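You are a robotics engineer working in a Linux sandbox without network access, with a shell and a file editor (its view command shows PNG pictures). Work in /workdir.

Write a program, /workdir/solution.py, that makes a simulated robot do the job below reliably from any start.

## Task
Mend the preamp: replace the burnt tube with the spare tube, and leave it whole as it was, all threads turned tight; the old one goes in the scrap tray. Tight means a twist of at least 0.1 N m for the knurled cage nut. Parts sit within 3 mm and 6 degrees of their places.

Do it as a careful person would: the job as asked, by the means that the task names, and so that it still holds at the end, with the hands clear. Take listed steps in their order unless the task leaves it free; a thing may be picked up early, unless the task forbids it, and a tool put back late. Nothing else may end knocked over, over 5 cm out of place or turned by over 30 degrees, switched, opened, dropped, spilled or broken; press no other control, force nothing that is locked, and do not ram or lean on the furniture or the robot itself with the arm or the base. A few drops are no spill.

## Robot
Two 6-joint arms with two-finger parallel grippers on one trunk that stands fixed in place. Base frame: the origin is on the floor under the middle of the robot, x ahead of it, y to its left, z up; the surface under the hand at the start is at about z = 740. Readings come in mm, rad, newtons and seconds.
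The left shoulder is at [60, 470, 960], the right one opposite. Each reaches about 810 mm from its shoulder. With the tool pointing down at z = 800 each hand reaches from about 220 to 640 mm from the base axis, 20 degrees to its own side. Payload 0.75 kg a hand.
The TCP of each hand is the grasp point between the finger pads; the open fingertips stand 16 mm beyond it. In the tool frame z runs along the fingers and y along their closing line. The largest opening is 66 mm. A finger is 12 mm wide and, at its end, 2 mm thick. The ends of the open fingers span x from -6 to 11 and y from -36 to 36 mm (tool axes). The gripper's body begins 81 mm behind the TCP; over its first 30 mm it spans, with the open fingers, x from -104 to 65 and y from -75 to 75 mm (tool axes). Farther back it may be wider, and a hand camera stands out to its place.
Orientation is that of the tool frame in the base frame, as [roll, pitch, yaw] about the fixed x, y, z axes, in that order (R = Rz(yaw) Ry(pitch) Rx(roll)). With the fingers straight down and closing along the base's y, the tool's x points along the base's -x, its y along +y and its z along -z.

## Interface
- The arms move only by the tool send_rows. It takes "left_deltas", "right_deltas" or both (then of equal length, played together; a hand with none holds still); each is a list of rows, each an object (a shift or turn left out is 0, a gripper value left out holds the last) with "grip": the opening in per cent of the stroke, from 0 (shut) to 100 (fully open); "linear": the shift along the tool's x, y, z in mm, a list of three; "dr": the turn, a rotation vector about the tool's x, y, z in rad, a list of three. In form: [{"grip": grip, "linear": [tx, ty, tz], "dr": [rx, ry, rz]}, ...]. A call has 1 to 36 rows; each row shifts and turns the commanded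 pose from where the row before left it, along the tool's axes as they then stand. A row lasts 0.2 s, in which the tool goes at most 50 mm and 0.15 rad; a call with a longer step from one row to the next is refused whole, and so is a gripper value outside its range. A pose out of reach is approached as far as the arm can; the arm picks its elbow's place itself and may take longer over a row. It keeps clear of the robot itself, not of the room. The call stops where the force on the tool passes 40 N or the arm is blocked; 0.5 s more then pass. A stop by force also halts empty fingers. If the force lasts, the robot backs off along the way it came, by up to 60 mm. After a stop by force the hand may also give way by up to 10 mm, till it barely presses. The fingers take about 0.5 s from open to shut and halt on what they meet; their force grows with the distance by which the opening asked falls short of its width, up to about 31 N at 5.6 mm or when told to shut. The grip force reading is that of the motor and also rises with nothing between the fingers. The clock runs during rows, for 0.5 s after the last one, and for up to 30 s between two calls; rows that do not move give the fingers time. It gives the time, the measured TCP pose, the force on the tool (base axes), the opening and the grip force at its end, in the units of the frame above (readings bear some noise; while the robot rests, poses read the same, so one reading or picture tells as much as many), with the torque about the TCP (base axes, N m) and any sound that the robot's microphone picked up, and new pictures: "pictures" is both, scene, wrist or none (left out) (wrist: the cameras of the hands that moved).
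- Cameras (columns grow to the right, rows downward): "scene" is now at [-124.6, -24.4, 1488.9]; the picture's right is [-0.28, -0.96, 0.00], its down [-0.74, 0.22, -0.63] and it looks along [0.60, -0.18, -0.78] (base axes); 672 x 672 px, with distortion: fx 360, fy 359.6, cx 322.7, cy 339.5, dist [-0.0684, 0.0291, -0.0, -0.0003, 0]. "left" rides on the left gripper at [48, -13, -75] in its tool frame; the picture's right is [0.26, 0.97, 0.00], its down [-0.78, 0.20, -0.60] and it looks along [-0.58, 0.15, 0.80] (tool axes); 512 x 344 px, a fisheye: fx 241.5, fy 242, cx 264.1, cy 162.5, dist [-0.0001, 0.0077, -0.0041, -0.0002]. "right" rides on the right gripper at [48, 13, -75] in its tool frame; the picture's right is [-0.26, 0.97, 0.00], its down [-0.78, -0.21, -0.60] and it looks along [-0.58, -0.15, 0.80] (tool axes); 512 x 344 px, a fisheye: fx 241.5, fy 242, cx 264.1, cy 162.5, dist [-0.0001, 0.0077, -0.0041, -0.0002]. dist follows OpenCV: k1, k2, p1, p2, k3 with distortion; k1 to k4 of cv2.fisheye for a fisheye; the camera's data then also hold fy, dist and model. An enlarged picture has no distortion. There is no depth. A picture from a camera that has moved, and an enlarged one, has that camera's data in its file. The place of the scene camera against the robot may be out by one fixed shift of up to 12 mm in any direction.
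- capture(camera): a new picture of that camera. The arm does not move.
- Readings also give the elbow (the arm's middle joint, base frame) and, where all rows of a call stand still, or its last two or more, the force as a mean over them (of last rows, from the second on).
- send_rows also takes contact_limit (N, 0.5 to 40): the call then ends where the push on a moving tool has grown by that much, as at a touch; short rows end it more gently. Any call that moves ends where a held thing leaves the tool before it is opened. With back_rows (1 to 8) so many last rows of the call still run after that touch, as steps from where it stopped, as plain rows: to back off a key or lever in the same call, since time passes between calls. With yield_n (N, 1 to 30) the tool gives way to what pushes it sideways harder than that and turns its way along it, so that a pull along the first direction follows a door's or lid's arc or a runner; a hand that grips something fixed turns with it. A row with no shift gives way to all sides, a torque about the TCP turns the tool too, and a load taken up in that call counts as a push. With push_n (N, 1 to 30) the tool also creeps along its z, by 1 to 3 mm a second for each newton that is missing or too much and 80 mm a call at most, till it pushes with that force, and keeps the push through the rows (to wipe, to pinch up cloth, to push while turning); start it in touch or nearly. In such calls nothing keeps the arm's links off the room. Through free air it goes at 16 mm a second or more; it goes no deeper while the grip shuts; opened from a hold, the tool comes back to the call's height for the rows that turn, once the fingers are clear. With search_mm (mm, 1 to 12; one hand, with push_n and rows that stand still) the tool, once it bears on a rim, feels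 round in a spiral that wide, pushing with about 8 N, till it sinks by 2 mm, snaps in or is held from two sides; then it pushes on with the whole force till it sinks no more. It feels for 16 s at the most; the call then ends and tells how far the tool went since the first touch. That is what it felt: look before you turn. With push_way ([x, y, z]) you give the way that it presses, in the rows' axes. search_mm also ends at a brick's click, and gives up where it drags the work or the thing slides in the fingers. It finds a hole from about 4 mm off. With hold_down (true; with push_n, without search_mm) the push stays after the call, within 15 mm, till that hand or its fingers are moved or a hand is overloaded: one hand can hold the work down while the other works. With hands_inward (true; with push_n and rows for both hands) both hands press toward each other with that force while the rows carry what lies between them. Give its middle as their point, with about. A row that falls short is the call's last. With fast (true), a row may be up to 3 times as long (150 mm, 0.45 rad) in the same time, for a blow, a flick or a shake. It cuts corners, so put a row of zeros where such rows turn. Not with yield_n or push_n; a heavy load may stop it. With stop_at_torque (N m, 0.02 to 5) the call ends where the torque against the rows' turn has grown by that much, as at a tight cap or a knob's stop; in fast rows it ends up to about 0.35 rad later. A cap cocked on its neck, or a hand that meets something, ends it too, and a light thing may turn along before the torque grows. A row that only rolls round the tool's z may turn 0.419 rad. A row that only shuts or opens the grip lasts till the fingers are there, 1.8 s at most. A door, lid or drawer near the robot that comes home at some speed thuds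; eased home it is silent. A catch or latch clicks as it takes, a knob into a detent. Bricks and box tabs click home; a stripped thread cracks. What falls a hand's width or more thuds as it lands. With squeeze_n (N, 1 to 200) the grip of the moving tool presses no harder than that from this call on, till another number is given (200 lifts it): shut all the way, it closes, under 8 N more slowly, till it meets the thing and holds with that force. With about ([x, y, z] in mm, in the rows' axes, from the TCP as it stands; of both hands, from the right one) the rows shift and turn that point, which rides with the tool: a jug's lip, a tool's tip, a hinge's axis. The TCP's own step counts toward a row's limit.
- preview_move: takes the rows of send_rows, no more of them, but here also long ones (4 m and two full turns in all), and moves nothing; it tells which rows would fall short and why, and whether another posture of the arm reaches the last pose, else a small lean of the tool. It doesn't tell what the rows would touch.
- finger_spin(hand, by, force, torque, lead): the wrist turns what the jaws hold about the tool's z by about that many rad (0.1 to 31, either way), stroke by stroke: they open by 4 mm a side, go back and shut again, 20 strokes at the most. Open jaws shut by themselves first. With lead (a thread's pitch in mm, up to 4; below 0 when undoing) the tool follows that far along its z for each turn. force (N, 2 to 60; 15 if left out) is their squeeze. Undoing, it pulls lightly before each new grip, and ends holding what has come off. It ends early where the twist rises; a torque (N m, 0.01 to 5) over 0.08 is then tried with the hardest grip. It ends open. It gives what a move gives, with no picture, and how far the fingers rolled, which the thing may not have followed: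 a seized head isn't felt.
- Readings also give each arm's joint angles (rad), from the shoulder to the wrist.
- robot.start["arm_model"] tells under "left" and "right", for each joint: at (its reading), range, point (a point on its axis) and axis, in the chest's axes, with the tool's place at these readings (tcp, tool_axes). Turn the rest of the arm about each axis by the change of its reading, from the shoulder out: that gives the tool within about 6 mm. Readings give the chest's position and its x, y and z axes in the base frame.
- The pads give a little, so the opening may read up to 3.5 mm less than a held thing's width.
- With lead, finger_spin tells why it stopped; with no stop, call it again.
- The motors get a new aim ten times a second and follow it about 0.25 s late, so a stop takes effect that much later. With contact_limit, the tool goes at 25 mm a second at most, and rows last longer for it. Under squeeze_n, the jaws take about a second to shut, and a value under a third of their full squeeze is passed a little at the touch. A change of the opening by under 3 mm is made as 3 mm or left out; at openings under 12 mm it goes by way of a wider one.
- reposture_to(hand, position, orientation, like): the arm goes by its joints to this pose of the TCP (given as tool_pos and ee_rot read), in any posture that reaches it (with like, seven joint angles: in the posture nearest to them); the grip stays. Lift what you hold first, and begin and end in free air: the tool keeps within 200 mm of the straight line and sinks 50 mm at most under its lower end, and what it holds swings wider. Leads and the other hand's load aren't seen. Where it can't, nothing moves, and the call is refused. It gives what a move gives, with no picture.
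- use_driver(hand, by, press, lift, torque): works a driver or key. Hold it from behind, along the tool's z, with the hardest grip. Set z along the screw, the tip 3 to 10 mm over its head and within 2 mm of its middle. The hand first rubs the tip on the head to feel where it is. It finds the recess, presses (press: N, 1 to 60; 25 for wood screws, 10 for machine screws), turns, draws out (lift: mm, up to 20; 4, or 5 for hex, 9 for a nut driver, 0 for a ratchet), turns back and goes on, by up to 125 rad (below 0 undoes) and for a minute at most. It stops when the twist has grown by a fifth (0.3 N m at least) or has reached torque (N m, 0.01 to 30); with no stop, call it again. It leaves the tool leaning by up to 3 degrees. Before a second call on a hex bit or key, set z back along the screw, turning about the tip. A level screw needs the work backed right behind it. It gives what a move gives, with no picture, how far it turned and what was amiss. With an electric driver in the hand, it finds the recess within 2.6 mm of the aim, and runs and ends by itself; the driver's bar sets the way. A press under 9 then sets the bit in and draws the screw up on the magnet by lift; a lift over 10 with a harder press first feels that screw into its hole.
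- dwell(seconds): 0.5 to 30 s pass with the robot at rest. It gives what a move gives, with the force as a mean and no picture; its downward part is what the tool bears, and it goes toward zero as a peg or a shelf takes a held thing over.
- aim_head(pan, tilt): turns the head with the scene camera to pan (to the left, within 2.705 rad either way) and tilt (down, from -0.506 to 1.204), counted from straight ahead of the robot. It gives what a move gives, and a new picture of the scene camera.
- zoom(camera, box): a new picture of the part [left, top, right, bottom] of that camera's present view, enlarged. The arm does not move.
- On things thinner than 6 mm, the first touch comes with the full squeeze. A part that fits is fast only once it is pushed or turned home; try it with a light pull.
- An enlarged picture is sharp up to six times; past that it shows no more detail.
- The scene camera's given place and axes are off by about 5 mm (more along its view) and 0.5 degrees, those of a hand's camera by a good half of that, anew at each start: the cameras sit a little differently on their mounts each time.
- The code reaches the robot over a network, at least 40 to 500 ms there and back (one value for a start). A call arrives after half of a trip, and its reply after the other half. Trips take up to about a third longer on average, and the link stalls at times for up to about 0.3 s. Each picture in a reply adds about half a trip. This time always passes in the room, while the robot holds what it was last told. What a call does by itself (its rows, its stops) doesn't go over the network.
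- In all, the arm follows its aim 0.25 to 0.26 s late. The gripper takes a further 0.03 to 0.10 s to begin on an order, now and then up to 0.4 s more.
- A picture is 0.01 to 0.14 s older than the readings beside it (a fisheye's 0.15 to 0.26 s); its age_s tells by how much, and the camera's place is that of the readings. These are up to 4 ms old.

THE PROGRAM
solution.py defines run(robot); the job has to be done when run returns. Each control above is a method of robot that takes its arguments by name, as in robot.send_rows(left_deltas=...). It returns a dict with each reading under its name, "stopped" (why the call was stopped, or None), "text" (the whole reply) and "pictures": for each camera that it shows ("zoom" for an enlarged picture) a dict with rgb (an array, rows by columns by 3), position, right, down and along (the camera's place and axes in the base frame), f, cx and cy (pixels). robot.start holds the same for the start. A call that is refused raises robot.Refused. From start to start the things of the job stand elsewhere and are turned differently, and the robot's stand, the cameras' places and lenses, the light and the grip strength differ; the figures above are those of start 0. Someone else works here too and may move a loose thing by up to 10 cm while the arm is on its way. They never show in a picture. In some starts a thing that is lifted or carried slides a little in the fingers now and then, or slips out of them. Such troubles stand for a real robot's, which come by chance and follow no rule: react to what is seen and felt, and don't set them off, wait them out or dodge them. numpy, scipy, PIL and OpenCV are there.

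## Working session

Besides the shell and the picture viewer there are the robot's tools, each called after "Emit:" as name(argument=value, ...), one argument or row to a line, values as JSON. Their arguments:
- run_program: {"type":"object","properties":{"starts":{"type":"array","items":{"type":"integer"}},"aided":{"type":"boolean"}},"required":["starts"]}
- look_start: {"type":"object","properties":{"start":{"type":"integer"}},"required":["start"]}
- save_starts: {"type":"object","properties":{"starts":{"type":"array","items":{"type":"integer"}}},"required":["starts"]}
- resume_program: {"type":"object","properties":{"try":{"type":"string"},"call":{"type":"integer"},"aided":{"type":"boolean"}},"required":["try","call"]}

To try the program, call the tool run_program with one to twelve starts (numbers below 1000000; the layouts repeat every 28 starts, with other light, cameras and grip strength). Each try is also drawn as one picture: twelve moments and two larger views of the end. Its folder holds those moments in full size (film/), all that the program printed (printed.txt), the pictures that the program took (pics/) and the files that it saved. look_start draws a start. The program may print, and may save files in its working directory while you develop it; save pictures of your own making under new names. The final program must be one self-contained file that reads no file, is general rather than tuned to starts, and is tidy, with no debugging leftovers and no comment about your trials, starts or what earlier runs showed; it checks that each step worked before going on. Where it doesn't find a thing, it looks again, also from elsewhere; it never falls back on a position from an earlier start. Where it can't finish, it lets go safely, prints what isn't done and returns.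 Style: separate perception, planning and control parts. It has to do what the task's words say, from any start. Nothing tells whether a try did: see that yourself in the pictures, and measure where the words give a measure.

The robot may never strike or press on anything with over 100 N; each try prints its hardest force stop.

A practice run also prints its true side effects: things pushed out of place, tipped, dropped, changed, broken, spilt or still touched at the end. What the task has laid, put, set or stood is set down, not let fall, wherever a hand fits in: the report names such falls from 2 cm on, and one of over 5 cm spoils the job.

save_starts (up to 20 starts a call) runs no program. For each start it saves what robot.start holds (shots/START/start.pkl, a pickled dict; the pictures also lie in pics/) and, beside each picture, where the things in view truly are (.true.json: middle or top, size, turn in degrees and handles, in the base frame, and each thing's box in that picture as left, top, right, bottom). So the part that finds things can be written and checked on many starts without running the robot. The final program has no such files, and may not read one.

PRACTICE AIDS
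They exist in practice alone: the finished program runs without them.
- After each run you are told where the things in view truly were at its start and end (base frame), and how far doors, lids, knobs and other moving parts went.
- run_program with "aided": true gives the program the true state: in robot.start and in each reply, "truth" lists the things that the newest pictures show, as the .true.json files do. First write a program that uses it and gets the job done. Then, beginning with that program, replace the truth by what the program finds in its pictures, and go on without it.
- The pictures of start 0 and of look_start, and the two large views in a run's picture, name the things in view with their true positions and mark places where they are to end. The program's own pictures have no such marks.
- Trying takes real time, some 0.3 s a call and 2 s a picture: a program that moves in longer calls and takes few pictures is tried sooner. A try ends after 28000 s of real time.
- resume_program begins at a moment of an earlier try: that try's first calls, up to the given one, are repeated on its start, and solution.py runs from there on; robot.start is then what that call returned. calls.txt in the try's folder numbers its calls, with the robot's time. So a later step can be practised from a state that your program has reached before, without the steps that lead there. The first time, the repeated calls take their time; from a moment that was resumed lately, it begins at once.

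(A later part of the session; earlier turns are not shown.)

```bash
cd /workdir && cat src/a_geom.py src/ba_vision.py src/bb_parts.py
```

```text
import copy

import cv2
import numpy as np
from scipy.optimize import least_squares
from scipy.spatial import ConvexHull
from scipy.spatial.transform import Rotation

# ======================================================================
# Geometry helpers (mm, rad; poses are 4x4 matrices)
# ======================================================================

X, Y, Z = np.eye(3)
DEG = np.pi / 180
DOWN = np.diag([-1.0, 1.0, -1.0])


def rot(vector):
    return Rotation.from_rotvec(np.array(vector, float)).as_matrix()


def rotvec(matrix):
    return Rotation.from_matrix(matrix).as_rotvec()


def pose(position=(0, 0, 0), rotation=np.eye(3)):
    result = np.eye(4)
    result[:3, :3] = rotation
    result[:3, 3] = position
    return result


def inv(frame):
    return pose(-frame[:3, :3].T @ frame[:3, 3], frame[:3, :3].T)


def carry(frame, points):
    return np.asarray(points, float) @ frame[:3, :3].T + frame[:3, 3]


def shifted(frame, shift):
    return pose(shift) @ frame


def twist_pose(twist, pivot):
    """The motion that turns by twist[3:] about pivot and shifts by twist[:3]."""
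    turn = rot(twist[3:])
    return pose(pivot - turn @ pivot + twist[:3], turn)


def twist_between(start, end):
    return np.r_[end[:3, 3] - start[:3, 3], rotvec(end[:3, :3] @ start[:3, :3].T)]


def unit(vectors):
    vectors = np.asarray(vectors, float)
    return vectors / (np.linalg.norm(vectors, axis=-1, keepdims=True) + 1e-12)


def norm(vector):
    return float(np.linalg.norm(vector))


def wrap(angle, period=2 * np.pi):
    return (angle + period / 2) % period - period / 2


def yaw_of(frame):
    return float(np.arctan2(frame[1, 0], frame[0, 0]))


def flat(position, yaw):
    return pose(position, rot(Z * yaw))


def upright(position, yaw, pitch=0.0):
    """A tool pose that points down, turned by yaw and then leaned by pitch about its closing line."""
    return pose(position, rot(Z * yaw) @ DOWN @ rot(Y * pitch))


# ======================================================================
# Perception: cameras, solid models and edge fitting
# ======================================================================


class View:
    """One picture with its lens and its pose in the base frame."""

    def __init__(self, picture):
        self.rgb = np.asarray(picture["rgb"])
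        self.height, self.width = self.rgb.shape[:2]
        axes = np.array([picture["right"], picture["down"], picture["along"]], float).T
        self.frame = pose(picture["position"], Rotation.from_matrix(axes).as_matrix())
        self.focal = np.array([picture["f"], picture.get("fy", picture["f"])], float)
        self.centre = np.array([picture["cx"], picture["cy"]], float)
        self.fisheye = picture.get("model") == "fisheye"
        self.dist = np.zeros(5)
        given = np.asarray(picture.get("dist", []), float)
        self.dist[:len(given)] = given
        self.tones = cv2.GaussianBlur(np.sqrt(self.rgb.astype(np.float32) / 255), (0, 0), 0.7)

    @property
    def eye(self):
        return self.frame[:3, 3]

    def _gain(self, square):
        k = self.dist
        if self.fisheye:
            return 1 + square * (k[0] + square * (k[1] + square * (k[2] + square * k[3])))
        return 1 + square * (k[0] + square * (k[1] + square * k[4]))

    def _skew(self, plane):
        x, y = plane[..., 0], plane[..., 1]
        p, q = self.dist[2:4]
        square = x * x + y * y
        return np.stack([2 * p * x * y + q * (square + 2 * x * x),
                         2 * q * x * y + p * (square + 2 * y * y)], -1)

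    def project(self, points):
        local = carry(inv(self.frame), points)
        if self.fisheye:
            radius = np.linalg.norm(local[..., :2], axis=-1, keepdims=True) + 1e-9
            angle = np.minimum(np.arctan2(radius, local[..., 2:]), 1.7)
            plane = local[..., :2] / radius * angle * self._gain(angle ** 2)
        else:
            plane = np.clip(local[..., :2] / np.maximum(local[..., 2:], 1e-3), -4, 4)
            plane = plane * self._gain((plane ** 2).sum(-1, keepdims=True)) + self._skew(plane)
        return plane * self.focal + self.centre

    def rays(self, pixels):
        seen = (np.asarray(pixels, float) - self.centre) / self.focal
        plane = seen
        for _ in range(6):
            skew = 0 if self.fisheye else self._skew(plane)
            plane = (seen - skew) / self._gain((plane ** 2).sum(-1, keepdims=True))
        if self.fisheye:
            angle = np.linalg.norm(plane, axis=-1, keepdims=True) + 1e-9
            local = np.concatenate([plane / angle * np.sin(angle), np.cos(angle)], -1)
        else:
            local = unit(np.concatenate([plane, np.ones_like(plane[..., :1])], -1))
        return local @ self.frame[:3, :3].T

    def on_level(self, pixels, height):
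        rays = self.rays(pixels)
        return self.eye + rays * (height - self.eye[2]) / rays[..., 2:]

    def shows(self, pixels, margin=4):
        pixels = np.asarray(pixels)
        inside = ((pixels > margin) & (pixels < np.array([self.width, self.height]) - 1 - margin)).all(-1)
        if self.fisheye:
            inside &= np.linalg.norm(pixels - [self.width / 2, self.height / 2], axis=-1) < 0.48 * self.width
        return inside

    def sample(self, pixels, image=None):
        pixels = np.asarray(pixels, np.float32)
        return cv2.remap(self.tones if image is None else image, pixels[..., 0], pixels[..., 1],
                         cv2.INTER_LINEAR, borderMode=cv2.BORDER_REPLICATE)


def tone(red, green, blue):
    return np.sqrt(np.array([red, green, blue]) / 255)


UNKNOWN = np.full(3, np.nan)


class Box:
    def __init__(self, xs, ys, zs, colour, fillet=0.0, weight=1.0):
        self.low, self.high = np.sort(np.array([xs, ys, zs], float)).T
        self.colour, self.fillet, self.weight = colour, fillet, weight

    def hit(self, eye, rays):
        first, second = (self.low - eye) / rays, (self.high - eye) / rays
        near, far = np.minimum(first, second).max(1), np.maximum(first, second).min(1)
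        return np.where((near < far) & (near > 0), near, np.inf)

    def edges(self, eye, spacing):
        low, high = self.low + self.fillet, self.high - self.fillet
        points, ways = [], []
        for axis in range(3):
            count = int((high[axis] - low[axis] - 2) / spacing) + 1
            steps = low[axis] + (high[axis] - low[axis]) * (np.arange(count) + 1) / (count + 1)
            for first in (low, high):
                for second in (low, high):
                    line = np.empty((count, 3))
                    line[:, axis] = steps
                    line[:, axis - 1], line[:, axis - 2] = first[axis - 1], second[axis - 2]
                    points.append(line)
                    ways.append(np.tile(np.eye(3)[axis], (count, 1)))
        return _rounded(np.vstack(points), np.vstack(ways), eye, (low + high) / 2, self.fillet)


class Cylinder:
    """Upright in its part's frame."""

    def __init__(self, x, y, radius, zs, colour, fillet=0.0, weight=1.0):
        self.middle, self.radius, self.zs = np.array([x, y], float), radius, zs
        self.colour, self.fillet, self.weight = colour, fillet, weight

    def hit(self, eye, rays):
        offset = eye[:2] - self.middle
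        a, b = (rays[:, :2] ** 2).sum(1) + 1e-12, rays[:, :2] @ offset
        square = b * b - a * (offset @ offset - self.radius ** 2)
        root = np.sqrt(np.maximum(square, 0))
        first, second = (self.zs[0] - eye[2]) / rays[:, 2], (self.zs[1] - eye[2]) / rays[:, 2]
        near = np.maximum((-b - root) / a, np.minimum(first, second))
        far = np.minimum((-b + root) / a, np.maximum(first, second))
        return np.where((square > 0) & (near < far) & (near > 0), near, np.inf)

    def edges(self, eye, spacing):
        radius, low, high = self.radius - self.fillet, self.zs[0] + self.fillet, self.zs[1] - self.fillet
        angles = np.linspace(0, 2 * np.pi, max(10, int(8 * self.radius / spacing)), endpoint=False)
        ring = np.c_[np.cos(angles), np.sin(angles), 0 * angles]
        axis = np.r_[self.middle, 0]
        points = [axis + ring * radius + Z * level for level in (low, high)]
        ways = [np.cross(Z, ring)] * 2
        offset = eye[:2] - self.middle
        count = int((high - low) / spacing)
        if norm(offset) > 1.2 * self.radius and count:
            levels = low + (high - low) * (np.arange(count) + 0.5) / count
            for sign in (-1, 1):
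                angle = np.arctan2(offset[1], offset[0]) + sign * np.arccos(self.radius / norm(offset))
                points.append(axis + radius * np.array([np.cos(angle), np.sin(angle), 0]) + np.outer(levels, Z))
                ways.append(np.tile(Z, (count, 1)))
        return _rounded(np.vstack(points), np.vstack(ways), eye, axis + Z * (low + high) / 2, self.fillet)


class Hull:
    """A convex body; the ridges, pairs of corner numbers, are the edges that may be fitted."""

    fillet = 0.0

    def __init__(self, corners, colour=UNKNOWN, ridges=()):
        self.corners, self.colour, self.ridges = np.array(corners, float), colour, ridges
        self.weight = 1.0 if ridges else 0.0
        self.planes = np.unique(ConvexHull(self.corners).equations.round(6), axis=0)

    def hit(self, eye, rays):
        slope = rays @ self.planes[:, :3].T
        reach = -(self.planes[:, :3] @ eye + self.planes[:, 3]) / np.where(slope == 0, 1e-12, slope)
        near, far = np.where(slope < 0, reach, -np.inf).max(1), np.where(slope < 0, np.inf, reach).min(1)
        return np.where((near < far) & (far > 0), np.maximum(near, 0), np.inf)

    def edges(self, eye, spacing):
        points, ways = [], []
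        for ridge in self.ridges:
            start, end = self.corners[list(ridge)]
            count = int(norm(end - start) / spacing) + 1
            points.append(start + np.outer((np.arange(count) + 1) / (count + 1), end - start))
            ways.append(np.tile(unit(end - start), (count, 1)))
        return _rounded(np.vstack(points), np.vstack(ways), eye, self.corners.mean(0), 0.0)


def _rounded(points, ways, eye, middle, fillet):
    """Edge points moved out to where a rounded edge shows its outline."""
    outward = unit(np.cross(ways, points - eye))
    outward *= np.sign(((points - middle) * outward).sum(1, keepdims=True) + 1e-9)
    return points + outward * fillet, ways, outward


def cast(eye, rays, scene, backdrop):
    """Depth and nominal colour of what each ray meets; scene is a list of (solids, pose)."""
    depth, colour = np.full(len(rays), np.inf), np.tile(backdrop, (len(rays), 1))
    for solids, frame in scene:
        local_eye, local_rays = carry(inv(frame), eye), rays @ frame[:3, :3] + 1e-12
        for solid in solids:
            reach = solid.hit(local_eye, local_rays)
            nearer = reach < depth
            depth[nearer], colour[nearer] = reach[nearer], solid.colour
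    return depth, colour


def visible_edges(view, bodies, others, backdrop):
    """Points, directions, expected colour steps and weights of the bodies' visible edges."""
    found = []
    for solids, frame in bodies:
        eye = carry(inv(frame), view.eye)
        spacing = float(np.clip(6 * norm(eye) / view.focal[0], 1.5, 4.0))
        for solid in solids:
            if solid.weight:
                points, ways, outward = solid.edges(eye, spacing)
                found.append(np.c_[carry(frame, points), ways @ frame[:3, :3].T, outward @ frame[:3, :3].T,
                                   np.tile([solid.fillet, solid.weight], (len(points), 1))])
    found = np.vstack(found)
    found = found[view.shows(view.project(found[:, :3]))]
    points, ways, outward, fillet, weight = found[:, :3], found[:, 3:6], found[:, 6:9], found[:, 9], found[:, 10]
    distance = np.linalg.norm(points - view.eye, axis=1)
    aside = (np.maximum(1.3 * distance / view.focal[0], 0.3) + 0.5 * fillet)[:, None]
    scene = list(bodies) + list(others)
    inner_depth, inner = cast(view.eye, unit(points - outward * aside - view.eye), scene, backdrop)
    outer_depth, outer = cast(view.eye, unit(points + outward * aside - view.eye), scene, backdrop)
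    slack = 2 + 5 * aside[:, 0]
    keep = (np.abs(inner_depth - distance) < slack + 4) & (outer_depth > distance - slack)
    keep &= np.linalg.norm(np.nan_to_num(outer - inner), axis=1) > 0.12
    keep &= np.abs((unit(points - view.eye) * ways).sum(1)) < 0.96
    return points[keep], outward[keep], ways[keep], (outer - inner)[keep], weight[keep]


class Fit:
    """The motion about a pivot that brings a model onto the picture, and how well it lies there."""

    def __init__(self, twist, pivot, covariance, count, support):
        self.twist, self.motion, self.covariance = twist, twist_pose(twist, pivot), covariance
        self.count, self.support = count, support

    def holds(self, support=0.5, count=12):
        return self.support >= support and self.count >= count


def edge_responses(view, points, outward, ways, steps, reach):
    """For each edge point, how well the picture shows its colour step at offsets across the edge."""
    pixels = view.project(points)
    along = unit(view.project(points + 0.1 * ways) - pixels)
    across = along[:, ::-1] * [1, -1]
    across *= np.sign(((view.project(points + 0.1 * outward) - pixels) * across).sum(1, keepdims=True))
    offsets = np.arange(-reach - 1, reach + 1.25, 0.5)
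    lines = pixels[:, None] + offsets[None, :, None] * across[:, None]
    profile = sum(view.sample(lines + side * along[:, None]) for side in (-1, 0, 1)) / 3
    change = profile[:, 4:] - profile[:, :-4]
    response = np.maximum((change * unit(steps)[:, None]).sum(-1), 0)
    response *= (response / (np.linalg.norm(change, axis=-1) + 1e-6)) ** 2
    return pixels, across, offsets[2:-2], response


def edge_peaks(offsets, response, count=3):
    """The strongest local maxima of each response: their offsets and strengths (0 to 1)."""
    before, here, after = response[:, :-2], response[:, 1:-1], response[:, 2:]
    height = np.where((here >= before) & (here > after), here, 0)
    place = offsets[1:-1] + 0.25 * (before - after) / np.minimum(before - 2 * here + after, -1e-9)
    best = np.argsort(-height, axis=1)[:, :count]
    height, place = np.take_along_axis(height, best, 1), np.take_along_axis(place, best, 1)
    strength = height ** 2 / (height ** 2 + 0.04 ** 2) * height / (height[:, :1] + 1e-9) ** 0.5 / (height + 1e-9) ** 0.5
    return np.where(height > 0, place, 0), strength


def fit_edges(view, bodies, others, pivot, spread, reaches=(8, 5, 3), backdrop=None, start=None):
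    """Moves the bodies together till their edges lie on those of the picture.

    spread is the prior: standard deviations (or a covariance) of shift and turn about pivot.
    """
    backdrop = WOOD if backdrop is None else backdrop
    spread = np.asarray(spread, float)
    covariance = spread if spread.ndim == 2 else np.diag(spread ** 2)
    prior = np.linalg.inv(covariance)
    twist = np.zeros(6) if start is None else np.r_[carry(start, pivot) - pivot, rotvec(start[:3, :3])]
    for reach in reaches:
        moved = [(solids, twist_pose(twist, pivot) @ frame) for solids, frame in bodies]
        points, outward, ways, steps, weight = visible_edges(view, moved, others, backdrop)
        if len(points) < 6:
            return Fit(np.zeros(6), pivot, covariance, len(points), 0.0)
        pixels, across, offsets, response = edge_responses(view, points, outward, ways, steps, reach)
        place, strength = edge_peaks(offsets, response)
        slope = np.stack([((view.project(points + 0.01 * axis) - pixels) * across).sum(1) * 100
                          for axis in np.eye(3)], 1)
        jacobian = np.c_[slope, np.cross(points - pivot - twist[:3], slope)]
        worth = 0.5 / (1 + len(points) / 120)
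        step = np.zeros(6)
        for width in np.geomspace(0.6 * reach, max(0.7, 0.2 * reach), 8):
            miss = place - (jacobian @ step)[:, None]
            belief = strength * np.exp(-0.5 * (miss / width) ** 2)
            belief /= belief.sum(1, keepdims=True) + 0.15
            share = belief.sum(1)
            goal = (belief * place).sum(1) / (share + 1e-9)
            trust = worth * share * weight
            information = jacobian.T @ (jacobian * trust[:, None]) + prior
            step = np.linalg.solve(information, jacobian.T @ (trust * goal) - prior @ twist)
        twist = twist + step
    support = float(np.average((strength * (np.abs(miss) < 1.3)).max(1), weights=weight))
    return Fit(twist, pivot, np.linalg.inv(information), len(points), support)


def search_edges(view, bodies, others, pivot, reach, rolls=(0.0,), backdrop=None, stride=2.0):
    """The turn about the camera that lays the bodies best on the picture, within reach pixels."""
    backdrop = WOOD if backdrop is None else backdrop
    points, outward, _, steps, weight = visible_edges(view, bodies, others, backdrop)
    if len(points) < 6:
        return np.eye(4)
    chosen = slice(None, None, 1 + len(points) // 260)
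    points, outward, steps, weight = points[chosen], outward[chosen], unit(steps[chosen]), weight[chosen]
    across = unit(view.project(points + 0.1 * outward) - view.project(points)) * stride
    soft = cv2.GaussianBlur(view.tones, (0, 0), 0.5 * stride)
    sight = unit(pivot - view.eye)
    first = unit(np.cross(sight, view.frame[:3, 1]))
    angles = np.arange(-reach, reach + stride / 2, stride) / view.focal[0]
    turns = Rotation.from_rotvec((angles[:, None, None] * first + angles[None, :, None] * np.cross(sight, first))
                                 .reshape(-1, 3)).as_matrix()
    best = (-1.0, np.eye(3))
    for roll in rolls:
        rolled = turns @ rot(sight * roll)
        pixels = view.project((points - view.eye) @ rolled.transpose(0, 2, 1) + view.eye)
        change = view.sample(pixels + across, soft) - view.sample(pixels - across, soft)
        response = np.maximum((change * steps).sum(-1), 0)
        response *= (response / (np.linalg.norm(change, axis=-1) + 1e-6)) ** 2
        score = (response ** 2 / (response ** 2 + 0.07 ** 2) * weight).sum(1)
        if score.max() > best[0]:
            best = (score.max(), rolled[score.argmax()])
    return pose(view.eye - best[1] @ view.eye, best[1])


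# ======================================================================
# Perception: models of the things
# ======================================================================

WOOD, BLACK, TEAL = tone(225, 180, 125), tone(40, 37, 40), tone(50, 75, 85)
RED, GOLD, SILVER, CREAM = tone(140, 58, 40), tone(190, 145, 40), tone(190, 180, 175), tone(140, 115, 85)


def finger_solids(opening, colour=UNKNOWN, margin=0.0):
    """Both fingers in the tool frame, grown by margin."""
    solids = []
    for side in (-1, 1):
        wedge = np.array([(-1.1, 0, 15), (8.4, 0, 15), (-1.1, 2.4, 15), (8.4, 2.4, 15),
                          (-20.8, 5.4, -40), (19, 5.4, -40), (-20.8, 27.5, -40), (19, 27.5, -40)])
        wedge += margin * np.array([(x, y, z) for z in (1, 0) for y in (-1, 1) for x in (-1, 1)])
        root = np.array([(x, y, z) for y in (5, 29) for x, z in
                         ((17, -32), (25, -33), (30, -39), (30, -48), (22, -80), (-28, -80), (-28, -52), (-21, -38))],
                        float)
        for corners in (wedge, root):
            corners[:, 1] = side * (corners[:, 1] + opening / 2)
        solids += [Hull(wedge, colour, () if margin else ((0, 1), (0, 4), (3, 7))), Hull(root)]
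    return solids


TABLE = 740.0
POST_Y, TUBE_Y = 88.0, 47.0
DECK, POST_TOP, TUBE_FOOT, BAR_FOOT, CAGE_FOOT, NUT_FOOT = 50.3, 143.0, 52.0, 123.0, 51.0, 135.0
NUT_HEIGHT, BAR_HEIGHT, CAGE_TOP, HANDLE_TOP = 12.0, 9.0, 84.0, 100.5


def chassis_solids():
    """The preamp without its loose parts; its origin lies on the table under the middle socket."""
    solids = [Box((-39, 116), (-110, 110), (1, DECK), TEAL, 1.5),
              Box((-39.4, -39), (-109, 109), (2, DECK - 1), CREAM, weight=0),
              Box((60.9, 107.7), (7.2, 82.7), (40, 95.8), BLACK, 4)]
    solids += [Cylinder(86, y, 12, (40, 90.3), SILVER, 2) for y in (-35.3, -75.2)]
    return solids


def cage_solids():
    top = (CAGE_TOP - 1.5, CAGE_TOP)
    slots = [side * middle + edge for side in (-1, 1) for middle in (40, 54, 68) for edge in (-3.7, 3.7)]
    ends = sorted(slots + [-106, 106])
    solids = [Box((-17, 17), ends[i:i + 2], top, BLACK) for i in range(0, len(ends), 2)]
    for side in (-1, 1):
        solids += [Box((side * 17, side * 28), (-106, 106), top, BLACK),
                   Box((-28, 28), (side * 103, side * 106), (0, top[0]), BLACK),
                   Box((side * 24, side * 27), (-103, 103), (2, top[0] - 1), UNKNOWN, weight=0)]
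    return solids + [Box((-6.5, 6.5), (-23, 23), (CAGE_TOP - 2, HANDLE_TOP), SILVER, 2)]


def bar_solids():
    return [Box((-12.2, 12.2), (-98, 98), (0, BAR_HEIGHT), RED)]


def nut_solids():
    return [Cylinder(0, 0, 9.65, (0, NUT_HEIGHT), GOLD),
            Cylinder(0, 0, 2.5, (NUT_HEIGHT - 0.1, NUT_HEIGHT + 0.05), BLACK)]


class Thing:
    """A part with its model and its place: in the base frame, or in the frame of the hand that holds it."""

    def __init__(self, name, solids, frame=None):
        self.name, self.solids, self.place = name, solids, frame
        self.holder, self.seated = None, False

    @property
    def frame(self):
        return self.place if self.holder is None else self.holder.frame @ self.place

    @property
    def body(self):
        return self.solids, self.frame

    def put(self, frame):
        self.place = frame if self.holder is None else inv(self.holder.frame) @ frame

    def hand_to(self, holder):
        frame = self.frame
        self.holder, self.seated = holder, False
        self.put(frame)
```

```bash
cd /workdir && cat src/c_kin.py src/d_hand.py
```

```text
# ======================================================================
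# Planning: arm kinematics
# ======================================================================

JOINTS = [0, 1, 3, 4, 5, 6]
HAND_LENGTH = 200.0


class Kinematics:
    """The six moving joints of one arm, in the base frame."""

    def __init__(self, model, chest):
        self.zero = np.array(model["at"])[JOINTS]
        self.limits = np.array(model["range"])[JOINTS]
        self.points = carry(chest, np.array(model["point"])[JOINTS])
        self.axes = unit(np.array(model["axis"])[JOINTS]) @ chest[:3, :3].T
        axes = Rotation.from_matrix(np.array(model["tool_axes"], float).T).as_matrix()
        self.tool = chest @ pose(model["tcp"], axes)

    def chain(self, joints):
        """The tool's pose, and each joint's point and axis."""
        turns = Rotation.from_rotvec(self.axes * (joints - self.zero)[:, None]).as_matrix()
        frame, points, axes = np.eye(4), [], []
        for turn, point, axis in zip(turns, self.points, self.axes):
            points.append(carry(frame, point))
            axes.append(frame[:3, :3] @ axis)
            frame = frame @ pose(point - turn @ point, turn)
        return frame @ self.tool, np.array(points), np.array(axes)

    def forward(self, joints):
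        return self.chain(joints)[0]

    def jacobian(self, joints):
        tool, points, axes = self.chain(joints)
        return np.vstack([np.cross(axes, tool[:3, 3] - points).T, axes.T])

    def inverse(self, goal, guess):
        """The joints for a tool pose near the guess, or None where there are none."""
        joints = np.array(guess, float)
        scale = np.array([1, 1, 1, 200, 200, 200.0])
        for _ in range(60):
            tool, points, axes = self.chain(joints)
            miss = twist_between(tool, goal) * scale
            if norm(miss) < 0.005:
                return joints
            slope = np.vstack([np.cross(axes, tool[:3, 3] - points).T, axes.T]) * scale[:, None]
            step = np.linalg.solve(slope.T @ slope + 4 * np.eye(6), slope.T @ miss)
            joints = joints + step * min(1.0, 0.4 / (np.abs(step).max() + 1e-9))
            joints[2] = max(joints[2], 0.03)
        return None


class ArmModel:
    """Where the tool truly is at given motor angles: a Kalman filter on the arm's errors.

    The state holds joint offsets, sag under gravity, a shift of the arm's foot, a misfit of
    the tool on the wrist, and a local rest that fades as the arm moves.
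    """

    OFFSETS, SAG, FOOT, WRIST, LOCAL = slice(0, 6), slice(6, 9), slice(9, 12), slice(12, 18), slice(18, 24)
    LOCAL_SPREAD = np.array([0.8, 0.8, 0.9, 0.004, 0.004, 0.003])

    def __init__(self, kinematics):
        self.kinematics = kinematics
        self.state = np.zeros(24)
        self.state[self.SAG] = 0.002, 0.002, 0.01
        spread = np.r_[0.015, 0.015, 0.02, 0.04, 0.035, 0.04, 0.001, 0.002, 0.01, 6, 6, 2,
                       0.5, 0.5, 0.5, 0.005, 0.005, 0.005, self.LOCAL_SPREAD]
        self.covariance = np.diag(spread ** 2)

    def _bend(self, joints, state):
        tool, points, axes = self.kinematics.chain(joints)
        weights = ((points[1] + points[2]) / 2, 8.0), ((points[2] + points[4]) / 2, 8.0), (carry(tool, -120 * Z), 9.0)
        bend = state[self.OFFSETS].copy()
        for link, joint in enumerate((1, 2, 4)):
            moment = sum((middle - points[joint]) * weight for middle, weight in weights[link:]) / 1000
            bend[joint] += state[self.SAG][link] * (axes[joint][1] * moment[0] - axes[joint][0] * moment[1])
        return bend

    def tool(self, joints, state=None):
        state = self.state if state is None else state
        frame = self.kinematics.forward(joints + self._bend(joints, state)) @ twist_pose(state[self.WRIST], 0 * Z)
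        return shifted(twist_pose(state[self.LOCAL], frame[:3, 3]) @ frame, state[self.FOOT])

    def joints_for(self, goal, guess):
        frame = shifted(goal, -self.state[self.FOOT])
        frame = twist_pose(-self.state[self.LOCAL], frame[:3, 3]) @ frame @ twist_pose(-self.state[self.WRIST], 0 * Z)
        joints = self.kinematics.inverse(frame, guess + self.state[self.OFFSETS])
        return None if joints is None else joints - self._bend(joints - self.state[self.OFFSETS], self.state)

    def span(self, elbow):
        """Where the shoulder is, and how far the wrist is from it at this reading of the elbow."""
        points = self.kinematics.chain(np.array([0, 0, elbow + self.state[2], 0, 0, 0]))[1]
        return points[1] + self.state[self.FOOT] + self.state[self.LOCAL][:3], norm(points[4] - points[1])

    def moved(self, distance):
        keep = np.exp(-distance / 120.0)
        self.state[self.LOCAL] *= keep
        self.covariance[self.LOCAL, :] *= keep
        self.covariance[:, self.LOCAL] *= keep
        self.covariance[self.LOCAL, self.LOCAL] += np.diag(self.LOCAL_SPREAD ** 2) * (1 - keep ** 2)

    def doubt(self, joints, pivot):
        """How the state moves the hand about pivot, and the covariance of that motion."""
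        back = inv(self.tool(joints))
        columns = []
        for nudge in np.eye(24) * 1e-5:
            motion = self.tool(joints, self.state + nudge) @ back
            columns.append(np.r_[carry(motion, pivot) - pivot, rotvec(motion[:3, :3])] / 1e-5)
        slope = np.array(columns).T
        return slope, slope @ self.covariance @ slope.T

    def learn(self, slope, doubt, twist, covariance):
        gain = self.covariance @ slope.T @ np.linalg.inv(doubt)
        self.state += gain @ twist
        self.covariance -= gain @ (doubt - covariance) @ gain.T

# ======================================================================
# Control: one arm with its gripper and camera
# ======================================================================

STROKE = 66.0
STIFFNESS = np.array([110.0, 120.0, 220.0, 42.0, 60.0, 14.0])
SELF_STEERING = {"push_n", "yield_n"}
STRETCH = np.array([0, -0.5, 1, 0, -0.5, 0])
ROLL = np.eye(6)[5]
ELBOW_LEAST, ELBOW_EASY = 0.70, 0.72


class Setback(Exception):
    """A step did not work."""


class Link:
    """The line to the robot; it hands each reply's readings to both hands."""

    def __init__(self, robot):
        self.robot, self.reply, self.hands = robot, robot.start, []

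    def call(self, control, **arguments):
        try:
            reply = getattr(self.robot, control)(**arguments)
        except self.robot.Refused as refusal:
            raise Setback(f"the robot refused {control}: {refusal}") from refusal
        if "left_tool_pos" in reply:
            self.reply = reply
            for hand in self.hands:
                hand.read(reply)
        return reply


class Arm:
    """Moves one soft arm. Each motor's aim is led ahead of its joint by what friction and load take."""

    def __init__(self, link, side):
        self.link, self.side, self.sign = link, side, 1 if side == "left" else -1
        start = link.reply
        chest = pose(start["chest position"], np.array(start["chest axes"], float).T)
        self.kinematics = Kinematics(link.robot.start["arm_model"][side], chest)
        self.model = ArmModel(self.kinematics)
        self.joints = None
        self.read(start)
        self.aim = self.felt_aim()
        link.hands.append(self)

    def read(self, reply):
        turn = Rotation.from_euler("xyz", reply[self.side + "_ee_rot"]).as_matrix()
        told = pose(reply[self.side + "_tool_pos"], turn)
        joints = np.array(reply[self.side + "_joint angles"], float)[JOINTS]
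        scale = np.array([6, 6, 6, 900, 900, 900.0])
        slope = self.kinematics.jacobian(joints) * scale[:, None]
        miss = twist_between(self.kinematics.forward(joints), told) * scale
        joints += np.linalg.solve(slope.T @ slope + 1500.0 ** 2 * np.eye(6), slope.T @ miss)
        if self.joints is not None:
            self.model.moved(norm((joints - self.joints) * [500, 500, 330, 200, 200, 100]))
        self.joints = joints
        self.opening = float(reply[self.side + "_grip_width"])
        self.squeeze = float(reply[self.side + "_grip_force"])
        self.force = np.array(reply[self.side + "_wrist_force"], float)
        self.torque = np.array(reply[self.side + "_ft_torque"], float)

    @property
    def frame(self):
        return self.model.tool(self.joints)

    @property
    def position(self):
        return self.frame[:3, 3]

    def miss(self, goal):
        return twist_between(self.frame, goal)

    def band(self, joints):
        """The leads at which each joint just moves backwards and forwards."""
        points = self.kinematics.chain(joints)[1]
        reach = norm((points[4] - points[1])[:2])
        return np.array([[-3.5, -14 - 0.062 * reach, -12.5, -2.5, -5.5, -4], [2.5, -2.5, 2.5, 3.5, 3.5, 4]]) / 1000

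    def felt_aim(self):
        """The motors' aim as their torques tell it."""
        _, points, axes = self.kinematics.chain(self.joints)
        torques = np.r_[(np.cross(points[4] - points[:3], self.force) * axes[:3]).sum(1) / 1000,
                        axes[3:] @ self.torque]
        return self.joints + self.band(self.joints).mean(0) - (torques - [0, 0.7, 0.2, 0, 0, 0]) / STIFFNESS

    def within_reach(self, goal, elbow=ELBOW_LEAST):
        """The goal, leaned about the grasp point as far as is needed to keep the elbow bent."""
        shoulder, span = self.model.span(elbow)
        for _ in range(6):
            arm = carry(goal, -HAND_LENGTH * Z) - shoulder
            axis = np.cross(goal[:3, 2], unit(arm))
            if norm(arm) < span + 0.01 or norm(axis) < 0.2:
                break
            goal = twist_pose(np.r_[0, 0, 0, axis * (norm(arm) - span) / HAND_LENGTH / (axis @ axis)], goal[:3, 3]) @ goal
        return goal

    def solve(self, goal, guess=None):
        """Motor angles that truly put the tool at goal, or None."""
        joints = self.model.joints_for(self.within_reach(goal), self.joints if guess is None else guess)
        if joints is None:
            return None
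        joints[5] = wrap(joints[5])
        limits = self.kinematics.limits
        return joints if ((joints > limits[:, 0] + 0.04) & (joints < limits[:, 1] - 0.04)).all() else None

    def rows(self, aims):
        """Rows through the aims, split where a step is too long for one."""
        rows, before = [], self.aim
        for aim in aims:
            step = twist_between(self.kinematics.forward(before), self.kinematics.forward(aim))
            only_rolls = np.abs(aim - before)[:5].max() < 1e-9
            count = int(max(norm(step[:3]) / 46, norm(step[3:]) / (0.41 if only_rolls else 0.143))) + 1
            frames = [self.kinematics.forward(before + (aim - before) * part / count) for part in range(count + 1)]
            for first, second in zip(frames, frames[1:]):
                step = inv(first) @ second
                row = {"linear": step[:3, 3].tolist(), "dr": rotvec(step[:3, :3]).tolist()}
                rows.append({"dr": [0.0, 0.0, row["dr"][2]]} if only_rolls else row)
            before = aim
        return rows

    def send(self, rows, aim=None, **options):
        """Plays rows that end at aim; tells whether all of them ran."""
        whole = True
        for first in range(0, len(rows), 36):
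            reply = self.link.call("send_rows", **{self.side + "_deltas": rows[first:first + 36]}, **options)
            if reply["stopped"] or "out of reach" in reply["text"]:
                whole = False
                break
        if not whole or SELF_STEERING & set(options):
            self.aim = self.felt_aim()
        elif aim is not None:
            self.aim = aim
        return whole

    def drive(self, aims, rest=0, **options):
        return self.send(self.rows(aims) + [{}] * rest, aims[-1], **options)

    def lead_for(self, joints, force):
        """The further lead that makes the tool push with force."""
        return self.kinematics.jacobian(joints)[:3].T @ force / 1000 / STIFFNESS

    def follow(self, postures, push=None, rest=0, **options):
        """Takes the joints through the postures; with push (N) the tool is expected to touch something."""
        start, band = self.joints, self.band(self.joints)
        lead, before, aims = np.clip(self.aim - start, *band), start, []
        for joints in postures:
            way, band = joints - before, self.band(joints)
            lead = lead + np.clip(np.where(way > 0, band[1], band[0]) - lead, -30 * abs(way), 30 * abs(way))
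            aims.append(joints + lead + (0 if push is None else self.lead_for(joints, push)))
            before = joints
        whole = self.drive(aims, rest, **options)
        if whole and push is None:
            self.forgive_stretch()
            arrived = (np.abs(self.joints - start) > 0.004) & (np.abs(lead - band).min(0) < 0.001)
            self.aim = self.aim + np.where(arrived, 0.5, 0) * (self.joints + lead - self.aim)
            self.aim = np.clip(self.aim, self.joints + band[0] - 0.012, self.joints + band[1] + 0.012)
        return whole

    def forgive_stretch(self):
        """The robot solves a nearly stretched arm loosely; the elbow shows by how much."""
        lead, band = (self.aim - self.joints)[2], self.band(self.joints)[:, 2]
        self.aim = self.aim - STRETCH * (lead - np.clip(lead, *band))

    def line(self, goals, pace):
        """Postures along straight lines through the goals, at most pace mm apart."""
        postures, frame = [self.joints], self.frame
        for goal in goals:
            twist = twist_between(frame, goal)
            count = int(max(norm(twist[:3]) / pace, norm(twist[3:]) / min(0.12, pace / 150))) + 1
            for part in (np.arange(count) + 1) / count:
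                joints = self.solve(twist_pose(twist * part, frame[:3, 3]) @ frame, postures[-1])
                if joints is None or np.abs(joints - postures[-1]).max() > 1.0:
                    raise Setback(f"the {self.side} hand cannot reach {goal[:3, 3].round()}")
                postures.append(joints)
            frame = goal
        return postures[1:]

    def glide(self, *goals, pace=20.0, **options):
        return self.follow(self.line(goals, pace), **options)

    def swing(self, joints, pace=36.0):
        """Goes to a posture along a straight line in joint space."""
        for _ in range(3):
            way = joints - self.joints
            frames = [self.kinematics.forward(self.joints + way * part) for part in np.linspace(0, 1, 13)]
            steps = np.array([twist_between(before, after) for before, after in zip(frames, frames[1:])])
            length = np.linalg.norm(steps[:, :3], axis=1).max() / pace
            turn = np.linalg.norm(steps[:, 3:], axis=1).max() / 0.125
            count = int(12 * max(length, turn)) + 1
            if self.follow([self.joints + way * (i + 1) / count for i in range(count)]):
                return
            if self.link.reply["stopped"]:
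                raise Setback(f"the {self.side} arm was stopped on its way: {self.link.reply['stopped']}")

    def press(self, force, rest=1, steps=2):
        """Pushes with about this force (N) beyond the friction; tells how far the tool gave way along it."""
        start, band = self.position, self.band(self.joints)
        lead = self.lead_for(self.joints, force)
        slack = band.mean(0) + np.clip(8 * lead, *(band - band.mean(0)))
        self.drive([self.joints + slack + lead * (i + 1) / steps for i in range(steps)], rest)
        return float((self.position - start) @ unit(force))

    def relax(self):
        """Aims at the middle of each joint's friction, where the arm neither pushes nor creeps."""
        self.drive([self.joints + self.band(self.joints).mean(0)])

    def correction(self, goal, point, tolerances):
        """What is amiss, and the step of the fewest and finest joints that mends it (None when all is well)."""
        across, height, tilt = tolerances
        weights = across / np.array([across, across, height, tilt, tilt, tilt])
        here, goal = carry(self.frame, point), self.within_reach(goal)
        miss = np.r_[carry(goal, point) - here, self.miss(goal)[3:]] * weights
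        slope = self.kinematics.jacobian(self.joints)
        slope[:3] += np.cross(slope[3:].T, here - self.position).T
        slope *= weights[:, None]
        choices = [[3, 4, 5], [0, 3, 4, 5], [0, 1, 3, 4, 5], [0, 2, 3, 4, 5], [0, 1, 2, 3, 4, 5]]
        stretched = self.joints[2] < ELBOW_EASY - 0.1 and norm(miss[3:]) < 3 * across
        if max(norm(miss[:2]), abs(miss[2]), 0 if stretched else norm(miss[3:])) < across:
            return miss / weights, None
        for used in choices[:3] if stretched else choices:
            step = np.zeros(6)
            step[used] = np.linalg.solve(slope[:, used].T @ slope[:, used] + 9 * np.eye(len(used)),
                                         slope[:, used].T @ miss)
            if norm(miss - slope @ step) < 0.7 * across:
                break
        return miss / weights, step

    def settle(self, goal, point=0 * Z, across=0.5, height=1.2, tilt=0.012, tries=7):
        """Brings a point of the tool to where goal has it; the last millimetres are the wrist's."""
        for attempt in range(tries + 1):
            miss, step = self.correction(goal, point, (across, height, tilt))
            if step is None or attempt == tries:
                return miss
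            start, band = self.joints, self.band(self.joints)
            moving = np.abs(step) > 0.0008
            lead = np.where(moving, np.where(step > 0, band[1], band[0]), band.mean(0))
            if self.drive([start + step * moving + lead], rest=1):
                self.forgive_stretch()
                self.aim = self.aim + np.where(moving, 0.6, 0) * np.clip(self.joints + lead - self.aim, -0.012, 0.012)

    @property
    def wrist(self):
        """The last joint's angle, counted anticlockwise as seen from behind the hand."""
        return self.sign * self.joints[5]

    def roll(self, angle, pace=0.41, first=(), push=0 * Z, **options):
        """Turns the last joint alone, all others relaxed but for the push; first are rows to play before."""
        relaxed = self.joints + self.band(self.joints).mean(0) + self.lead_for(self.joints, push)
        count = int(abs(angle) / pace) + 1
        aims = [relaxed + ROLL * self.sign * angle * i / count for i in range(count + 1)]
        rows = self.rows(aims)
        return self.send(rows[:1] + list(first) + rows[1:], aims[-1], **options)


def grip_row(opening):
    return {"grip": float(np.clip(100 * opening / STROKE, 0, 100))}


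class Hand(Arm):
    """An arm with its fingers and its camera."""

    def __init__(self, link, side):
        super().__init__(link, side)
        picture = link.call("capture", camera=side)["pictures"][side]
        self.mount = inv(self.kinematics.forward(self.joints)) @ View(picture).frame

    def grip(self, opening, rest=0, **options):
        return self.send([grip_row(opening)] + [{}] * rest, **options)

    def fingers(self, margin=1.5):
        return finger_solids(self.opening, margin=margin), self.frame

    def view(self, box=None):
        if box is None:
            view = View(self.link.call("capture", camera=self.side)["pictures"][self.side])
        else:
            view = View(self.link.call("zoom", camera=self.side, box=[int(edge) for edge in box])["pictures"]["zoom"])
        view.frame = self.frame @ self.mount
        return view

    def find_mount(self, openings=(66, 24)):
        """Measures where the camera sits against the fingertips."""
        views = []
        for opening in openings:
            self.grip(opening, rest=1)
            views.append((self.view((150, 50, 380, 204)), self.opening))
        spread, supports = np.array([2.5, 2.5, 2.5, 0.005, 0.005, 0.005]), []
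        doubt, pivot = np.diag(spread ** 2), self.mount[:3, 3].copy()
        for view, opening in views:
            view.frame = self.mount
            bodies = [(finger_solids(opening, BLACK), np.eye(4))]
            start = None if supports else search_edges(view, bodies, [], 12 * Z, 36)
            fit = fit_edges(view, bodies, [], pivot, doubt, (24, 14, 8, 5, 3), start=start)
            supports.append(fit.support)
            if fit.holds(0.6):
                self.mount, doubt = inv(fit.motion) @ self.mount, fit.covariance
        return min(supports) >= 0.6

    def register(self, view, landmarks, others):
        """Corrects the arm's model by where the landmarks show in its camera's view."""
        pivot = carry(view.frame, 170 * Z)
        slope, doubt = self.model.doubt(self.joints, pivot)
        others = list(others) + [self.fingers(2.5)]
        blur = view.focal[0] * np.sqrt(np.trace(doubt[:3, :3])) / 170
        start, reaches = None, (8, 5, 3)
        if blur > 5:
            rolls = (-0.07, -0.035, 0, 0.035, 0.07) if doubt[5, 5] > 0.02 ** 2 else (0,)
            start = search_edges(view, landmarks, others, pivot, min(44, 3 * blur), rolls)
            reaches = (10, 8, 5, 3)
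        fit = fit_edges(view, landmarks, others, pivot, doubt, reaches, start=start)
        if fit.holds(0.45, 40):
            self.model.learn(slope, doubt, -fit.twist, fit.covariance)
            view.frame = self.frame @ self.mount
        return fit
```

```bash
cd /workdir && cat solution.py dev.py devrun.py bundle.py mont.py
```

```text
import sys; sys.path.insert(0,'/workdir')
from devrun import *
def run(robot):
    robot=Logged(robot); link,marks=restore(robot,'017_start2/ck_nutsoff.pkl'); L,R=link.hands
    ch,cage,bar=marks; P=ch.frame; c=P[:3,3]
    def look(H,extra=()):
        v=H.view(); b=H.frame; f=H.register(v,[m.body for m in marks],[m.body for m in extra]); print('look',robot.n,f.count,round(f.support,2),fmt(twist_between(b,H.frame)))
        cv2.imwrite(f'look{robot.n:03}.jpg',overlay(v,[m.body for m in marks+list(extra)],[H.fingers()])[:,:,::-1]); pickle.dump(v,open(f'view{robot.n:03}.pkl','wb')); return v
    def home(H): H.swing(H.solve(upright((280,330*H.sign,1050),0)))
    H=L
    print([ (e,L.model.span(e)) for e in (0.03,.4,.7)])
    for thing,gz,lift,spot,pitch,name,op in ((cage,151,105,(345,40),20,'tube cage',30),(bar,139,40,(285,30),12,'clamp bar',40)):
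        G=upright(c+Z*gz,90*DEG,pitch*DEG)
        print(H.solve(G),H.solve(shifted(G,Z*lift)))
        H.grip(op); H.swing(H.solve(shifted(G,Z*70))); H.relax(); look(H); H.glide(shifted(G,Z*25),pace=12); H.relax(); look(H); H.view((130,20,400,290))
        H.glide(G,pace=5); print('settle',fmt(H.settle(G,tries=3))); H.relax(); look(H)
        H.grip(0,squeeze_n=30); print('grip',H.opening,H.squeeze); thing.hand_to(H); marks.remove(thing); look(H,[thing]); tshow(robot,name)
        H.glide(shifted(G,Z*15),pace=4); print('lift',fmt(H.miss(shifted(G,Z*15))),H.force); look(H,[thing]); tshow(robot,name)
        H.glide(shifted(G,Z*lift),pace=10); print('lift',fmt(H.miss(shifted(G,Z*lift))),H.force); look(H,[thing]); tshow(robot,name)
        D=pose((*spot,740))@inv(thing.place)
        H.glide(pose((*D[:2,3],G[2,3]+lift),D[:3,:3]),shifted(D,Z*15),pace=20); H.glide(shifted(D,-2*Z),pace=4,push=0*Z); print('set',fmt(H.miss(D)),H.force)
        H.relax(); thing.hand_to(None); H.grip(op); H.glide(shifted(D,50*Z)); H.relax(); look(H,[thing]); H.view((130,20,400,290)); tshow(robot,name)
        H.glide(pose((*D[:2,3],960),D[:3,:3]),pace=30)
        checkpoint(robot,link,name.split()[1],(marks,cage,bar))
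    for yaw,pitch,dz in ((90,12,190),(0,15,170),(-45,0,160)):
        H.swing(H.solve(upright(c+Z*dz,yaw*DEG,pitch*DEG))); H.relax(); look(H); H.view((130,20,400,290))
    home(H)
    v=link.call('zoom',camera='scene',box=[180,220,330,370])
    checkpoint(robot,link,'open',(marks,cage,bar))
import glob, json, pickle, os, sys
for f in sorted(glob.glob('/workdir/src/*.py')):
    exec(compile(open(f).read(), f, 'exec'))
np.set_printoptions(precision=2,suppress=True,linewidth=170)
def load(png):
    d=json.load(open(png[:-4]+'.json')); d['rgb']=cv2.imread(png)[:,:,::-1].copy(); return View(d)
def overlay(view,bodies,others=(),scale=2,backdrop=None,img=None,col=(0,255,0)):
    im=cv2.resize(view.rgb,None,fx=scale,fy=scale,interpolation=cv2.INTER_CUBIC) if img is None else img
    p=visible_edges(view,bodies,others,WOOD if backdrop is None else backdrop)[0]
    for u in view.project(p):
        cv2.circle(im,tuple(np.round(((u+.5)*scale-.5)*16).astype(int)),14,col,-1,cv2.LINE_AA,4)
    return im
def save(im,name='m'): cv2.imwrite(f'/workdir/pics/{name}.png',im[:,:,::-1])
def grid(ims,cols):
    h=max(i.shape[0] for i in ims);w=max(i.shape[1] for i in ims);rows=-(-len(ims)//cols)
    M=np.zeros((h*rows,w*cols,3),np.uint8)
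    for k,i in enumerate(ims): M[k//cols*h:k//cols*h+i.shape[0],k%cols*w:k%cols*w+i.shape[1]]=i
    return M
def label(im,t):
    cv2.putText(im,t,(4,14),cv2.FONT_HERSHEY_SIMPLEX,.5,(0,0,0),3,cv2.LINE_AA);cv2.putText(im,t,(4,14),cv2.FONT_HERSHEY_SIMPLEX,.5,(255,255,0),1,cv2.LINE_AA); return im
from dev import *
import time
class Logged:
    def __init__(s,r):
        s._r=r; s.start=r.start; s.Refused=r.Refused; s.n=0; s.truth=r.start.get('truth')
    def __getattr__(s,name):
        def f(**kw):
            t0=time.time(); r=getattr(s._r,name)(**kw); s.n+=1
            open('timing.txt','a').write(f"{s.n} {name} {time.time()-t0:.2f} {r.get('time',0)} {t0:.2f}\n")
            if 'truth' in r: s.truth=r['truth']
            if 'time' in r: s.t=r['time']
            extra=[l for l in r['text'].split('\n') if not l.startswith(('left_','right_','chest','head','time','left joints','right joints')) and 'times;' not in l and 'stops so far' not in l]
            if (extra and extra!=['taken']) or r['stopped']: print(f'   #{s.n} {name}:',r['stopped'],extra)
            return r
        return f
def truth(robot,name):
    return [t for t in robot.truth if t['name']==name and 'centre' in t]
def tshow(robot,*names):
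    for n in names:
        for t in truth(robot,n): print('   truth',n,t['centre'],t['yaw'],t['tilt'],t['foot_top_z'])
def fmt(tw): return f"{tw[:3]} {np.degrees(tw[3:])}"
def checkpoint(robot,link,tag,obj):
    r=link.robot; rep=link.reply; link.robot=None; link.reply=None
    pickle.dump((robot.n,link,obj),open(f'ck_{tag}.pkl','wb')); link.robot=r; link.reply=rep
    print('CHECKPOINT',tag,'call',robot.n,'t',robot.t)
def restore(robot,path):
    n,link,obj=pickle.load(open('/workdir/runs/'+path,'rb')); robot.n=n; link.robot=robot; link.reply=robot.start
    robot.t=robot.start.get('time',0)
    return link,obj
from dev import *
from scipy.spatial import cKDTree
def allpts(view,bodies):
    out=[]
    for solids,frame in bodies:
        eye=carry(inv(frame),view.eye); sp=float(np.clip(6*norm(eye)/view.focal[0],1.5,4.0))
        for s in solids:
            if s.weight: out.append(carry(frame,s.edges(eye,sp)[0]))
    return out
def bundle(items,D,free,sched=(6,4,3,3,2.5,2.5),dsig=3.0,backdrop=None,verbose=True):
    """items: dict(view, model=f(D)->(bodies,others), key, pivot, spread); moves view.frame"""
    D=dict(D);D0=dict(D); keys=sorted({i['key'] for i in items},key=str); nk=len(free)
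    tw={k:np.zeros(6) for k in keys}
    for reach in sched:
        H=np.zeros((nk+6*len(keys),)*2);g=np.zeros(len(H));stats=[]
        for it in items:
            v=it['view'];bodies,others=it['model'](D)
            p,o,w,st,wt=visible_edges(v,bodies,others,WOOD if backdrop is None else backdrop)
            if len(p)<6: stats.append(0);continue
            px,ac,off,resp=edge_responses(v,p,o,w,st,reach); pl,s=edge_peaks(off,resp)
            width=max(.7,reach*.3); b=s*np.exp(-.5*(pl/width)**2); b/=b.sum(1,keepdims=True)+.15
            sh=b.sum(1); goal=(b*pl).sum(1)/(sh+1e-9); tr=sh*wt/2
            stats.append(float((s*(np.abs(pl)<1.3)).max(1).mean())); it['support']=stats[-1]
            sl=np.stack([((v.project(p+.01*a)-px)*ac).sum(1)*100 for a in np.eye(3)],1)
            base=allpts(v,bodies); idx=cKDTree(np.vstack(base)).query(p)[1]
            J=np.zeros((len(p),len(H)))
            for k,n in enumerate(free):
                E=dict(D);E[n]+=1e-3; q=allpts(v,it['model'](E)[0])
                dp=np.vstack([(a-b_) if a.shape==b_.shape else 0*b_ for a,b_ in zip(q,base)])[idx]/1e-3
                J[:,k]=(dp*sl).sum(1)
            k=nk+6*keys.index(it['key']); J[:,k:k+6]=np.c_[sl,np.cross(p-it['pivot'],sl)]
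            H+=J.T@(J*tr[:,None]); g+=J.T@(tr*goal)
        for k,n in enumerate(free): H[k,k]+=dsig**-2; g[k]-=(D[n]-D0[n])*dsig**-2
        for k in keys:
            it=[i for i in items if i['key']==k][0]; j=nk+6*keys.index(k); pr=np.array(it['spread'],float)**-2
            H[j:j+6,j:j+6]+=np.diag(pr); g[j:j+6]-=pr*tw[k]
        x=np.linalg.solve(H,g)*1.3
        for k,n in enumerate(free): D[n]+=x[k]
        for it in items:
            j=nk+6*keys.index(it['key']); it['view'].frame=inv(twist_pose(x[j:j+6],it['pivot']))@it['view'].frame
        for k in keys: j=nk+6*keys.index(k); tw[k]+=x[j:j+6]
        if verbose: print(reach,'support',round(np.mean(stats),3))
    sd=np.sqrt(np.diag(np.linalg.inv(H)))
    print(' '.join(f'{n}={D[n]:.2f}({sd[k]:.2f})' for k,n in enumerate(free)))
    return D,tw
import sys
from PIL import Image, ImageDraw
def mont(files,out,cols=2,scale=1.0):
    ims=[Image.open(f).convert('RGB') for f in files]
    w=int(max(i.width for i in ims)*scale);h=int(max(i.height for i in ims)*scale)
    rows=(len(ims)+cols-1)//cols
    M=Image.new('RGB',(w*cols,h*rows))
    for k,(f,i) in enumerate(zip(files,ims)):
        i=i.resize((int(i.width*scale),int(i.height*scale)),Image.LANCZOS)
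        ImageDraw.Draw(i).text((3,3),f.split('/')[-1],fill=(0,255,0))
        M.paste(i,((k%cols)*w,(k//cols)*h))
    M.save(out)
if __name__=='__main__':
    mont(sys.argv[3:],'pics/m.png',int(sys.argv[1]),float(sys.argv[2]))
```

```bash
cd /workdir && cat runs/018_start2/printed.txt | tail -70; python3 mont.py 3 1 runs/018_start2/pics/{240_left,244_left,248_left,241_zoom,245_zoom,249_zoom}.png; python3 -c "
from PIL import Image; print(Image.open('/workdir/pics/m.png').size)"
```

```text
[(0.03, (array([ 53.74, 473.51, 960.  ]), 603.7136382610155)), (0.4, (array([ 53.74, 473.51, 960.  ]), 602.973347459702)), (0.7, (array([ 53.74, 473.51, 960.  ]), 587.2438559115253))]
[0.72 0.69 1.12 0.26 1.14 2.13] [0.72 0.65 0.84 0.23 1.45 2.22]
look 151 484 0.76 [ 0.72 -0.8   0.78] [-0.39 -0.35  0.27]
look 154 373 0.71 [0.52 0.27 0.25] [ 0.   -0.15  0.06]
settle [ 0.1  -0.3   0.36] [-0.15  0.03 -0.04]
look 158 304 0.72 [ 0.56  0.51 -0.21] [-0.04 -0.12  0.02]
grip 13.7 20.8
look 160 62 0.52 [-0.04 -0.02  0.04] [-0.02 -0.05 -0.02]
   truth tube cage [457.0, 59.0, 841.0] -90.0 0 [791.0, 892.0]
lift [ 0.61 -0.31  7.53] [-0.4  -0.28 -0.2 ] [  0.3  -0.3 -11. ]
look 162 61 0.54 [-0.25 -0.09 -0.1 ] [-0.    0.07 -0.02]
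   truth tube cage [455.0, 60.0, 849.0] -90.0 1 [798.0, 901.0]
lift [ 0.06 -0.22 10.94] [-0.76 -0.83  0.06] [-16.   13.9  -9.6]
look 164 124 0.78 [-0.51 -0.42  0.08] [-0.17  0.09 -0.05]
   truth tube cage [455.0, 60.0, 937.0] -90.0 1 [884.0, 989.0]
set [-1.68  0.16 -2.47] [ 0.39  0.17 -0.13] [ 3.2 -2.2 11.2]
look 171 95 0.41 [0. 0. 0.] [0. 0. 0.]
   truth tube cage [349.0, 40.0, 790.0] -90.0 0 [740.0, 841.0]
CHECKPOINT cage call 173 t 267.4
[0.75 0.78 0.98 0.13 1.28 2.22] [0.75 0.75 0.89 0.12 1.39 2.24]
look 177 280 0.72 [-0.05  0.04 -0.55] [ 0.05 -0.12 -0.  ]
look 180 247 0.73 [ 0.19 -0.2   0.47] [ 0.07 -0.08 -0.02]
settle [-0.18 -0.05 -0.14] [-0.23 -0.08  0.08]
look 187 180 0.7 [0.62 0.28 0.61] [ 0.03 -0.03  0.  ]
grip 23.0 20.7
look 189 77 0.76 [ 0.05 -0.01 -0.22] [ 0.05 -0.11  0.02]
   truth clamp bar [457.0, 60.0, 868.0] -90.0 0 [863.0, 873.0]
lift [ 0.06 -0.99 -2.52] [ 0.08  0.01 -0.22] [ 13.5 -12.8  -1.7]
look 191 53 0.58 [-0.2  -0.19 -0.16] [-0.04  0.06 -0.02]
   truth clamp bar [457.0, 60.0, 886.0] -90.0 1 [881.0, 891.0]
lift [ 0.14 -1.09  2.47] [-0.23 -0.28 -0.01] [-0.7  0.8 -9.2]
look 193 67 0.64 [-0.7  -0.04 -0.41] [-0.03  0.19 -0.02]
   truth clamp bar [456.0, 60.0, 907.0] -90.0 0 [902.0, 911.0]
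set [ -5.73   8.43 -17.88] [2.17 1.28 0.21] [-11.1  14.   22.4]
look 200 17 0.12 [0. 0. 0.] [0. 0. 0.]
   truth clamp bar [295.0, 23.0, 744.0] -91.0 0 [740.0, 749.0]
CHECKPOINT bar call 202 t 294.1
look 205 140 0.73 [-0.13  0.13  0.22] [ 0.12  0.05 -0.04]
look 209 173 0.76 [1.07 0.07 0.49] [-0.03 -0.1  -0.01]
look 213 179 0.62 [0.08 0.2  0.28] [ 0.11 -0.01  0.01]
CHECKPOINT open call 216 t 306.8
(1536, 1024)
```

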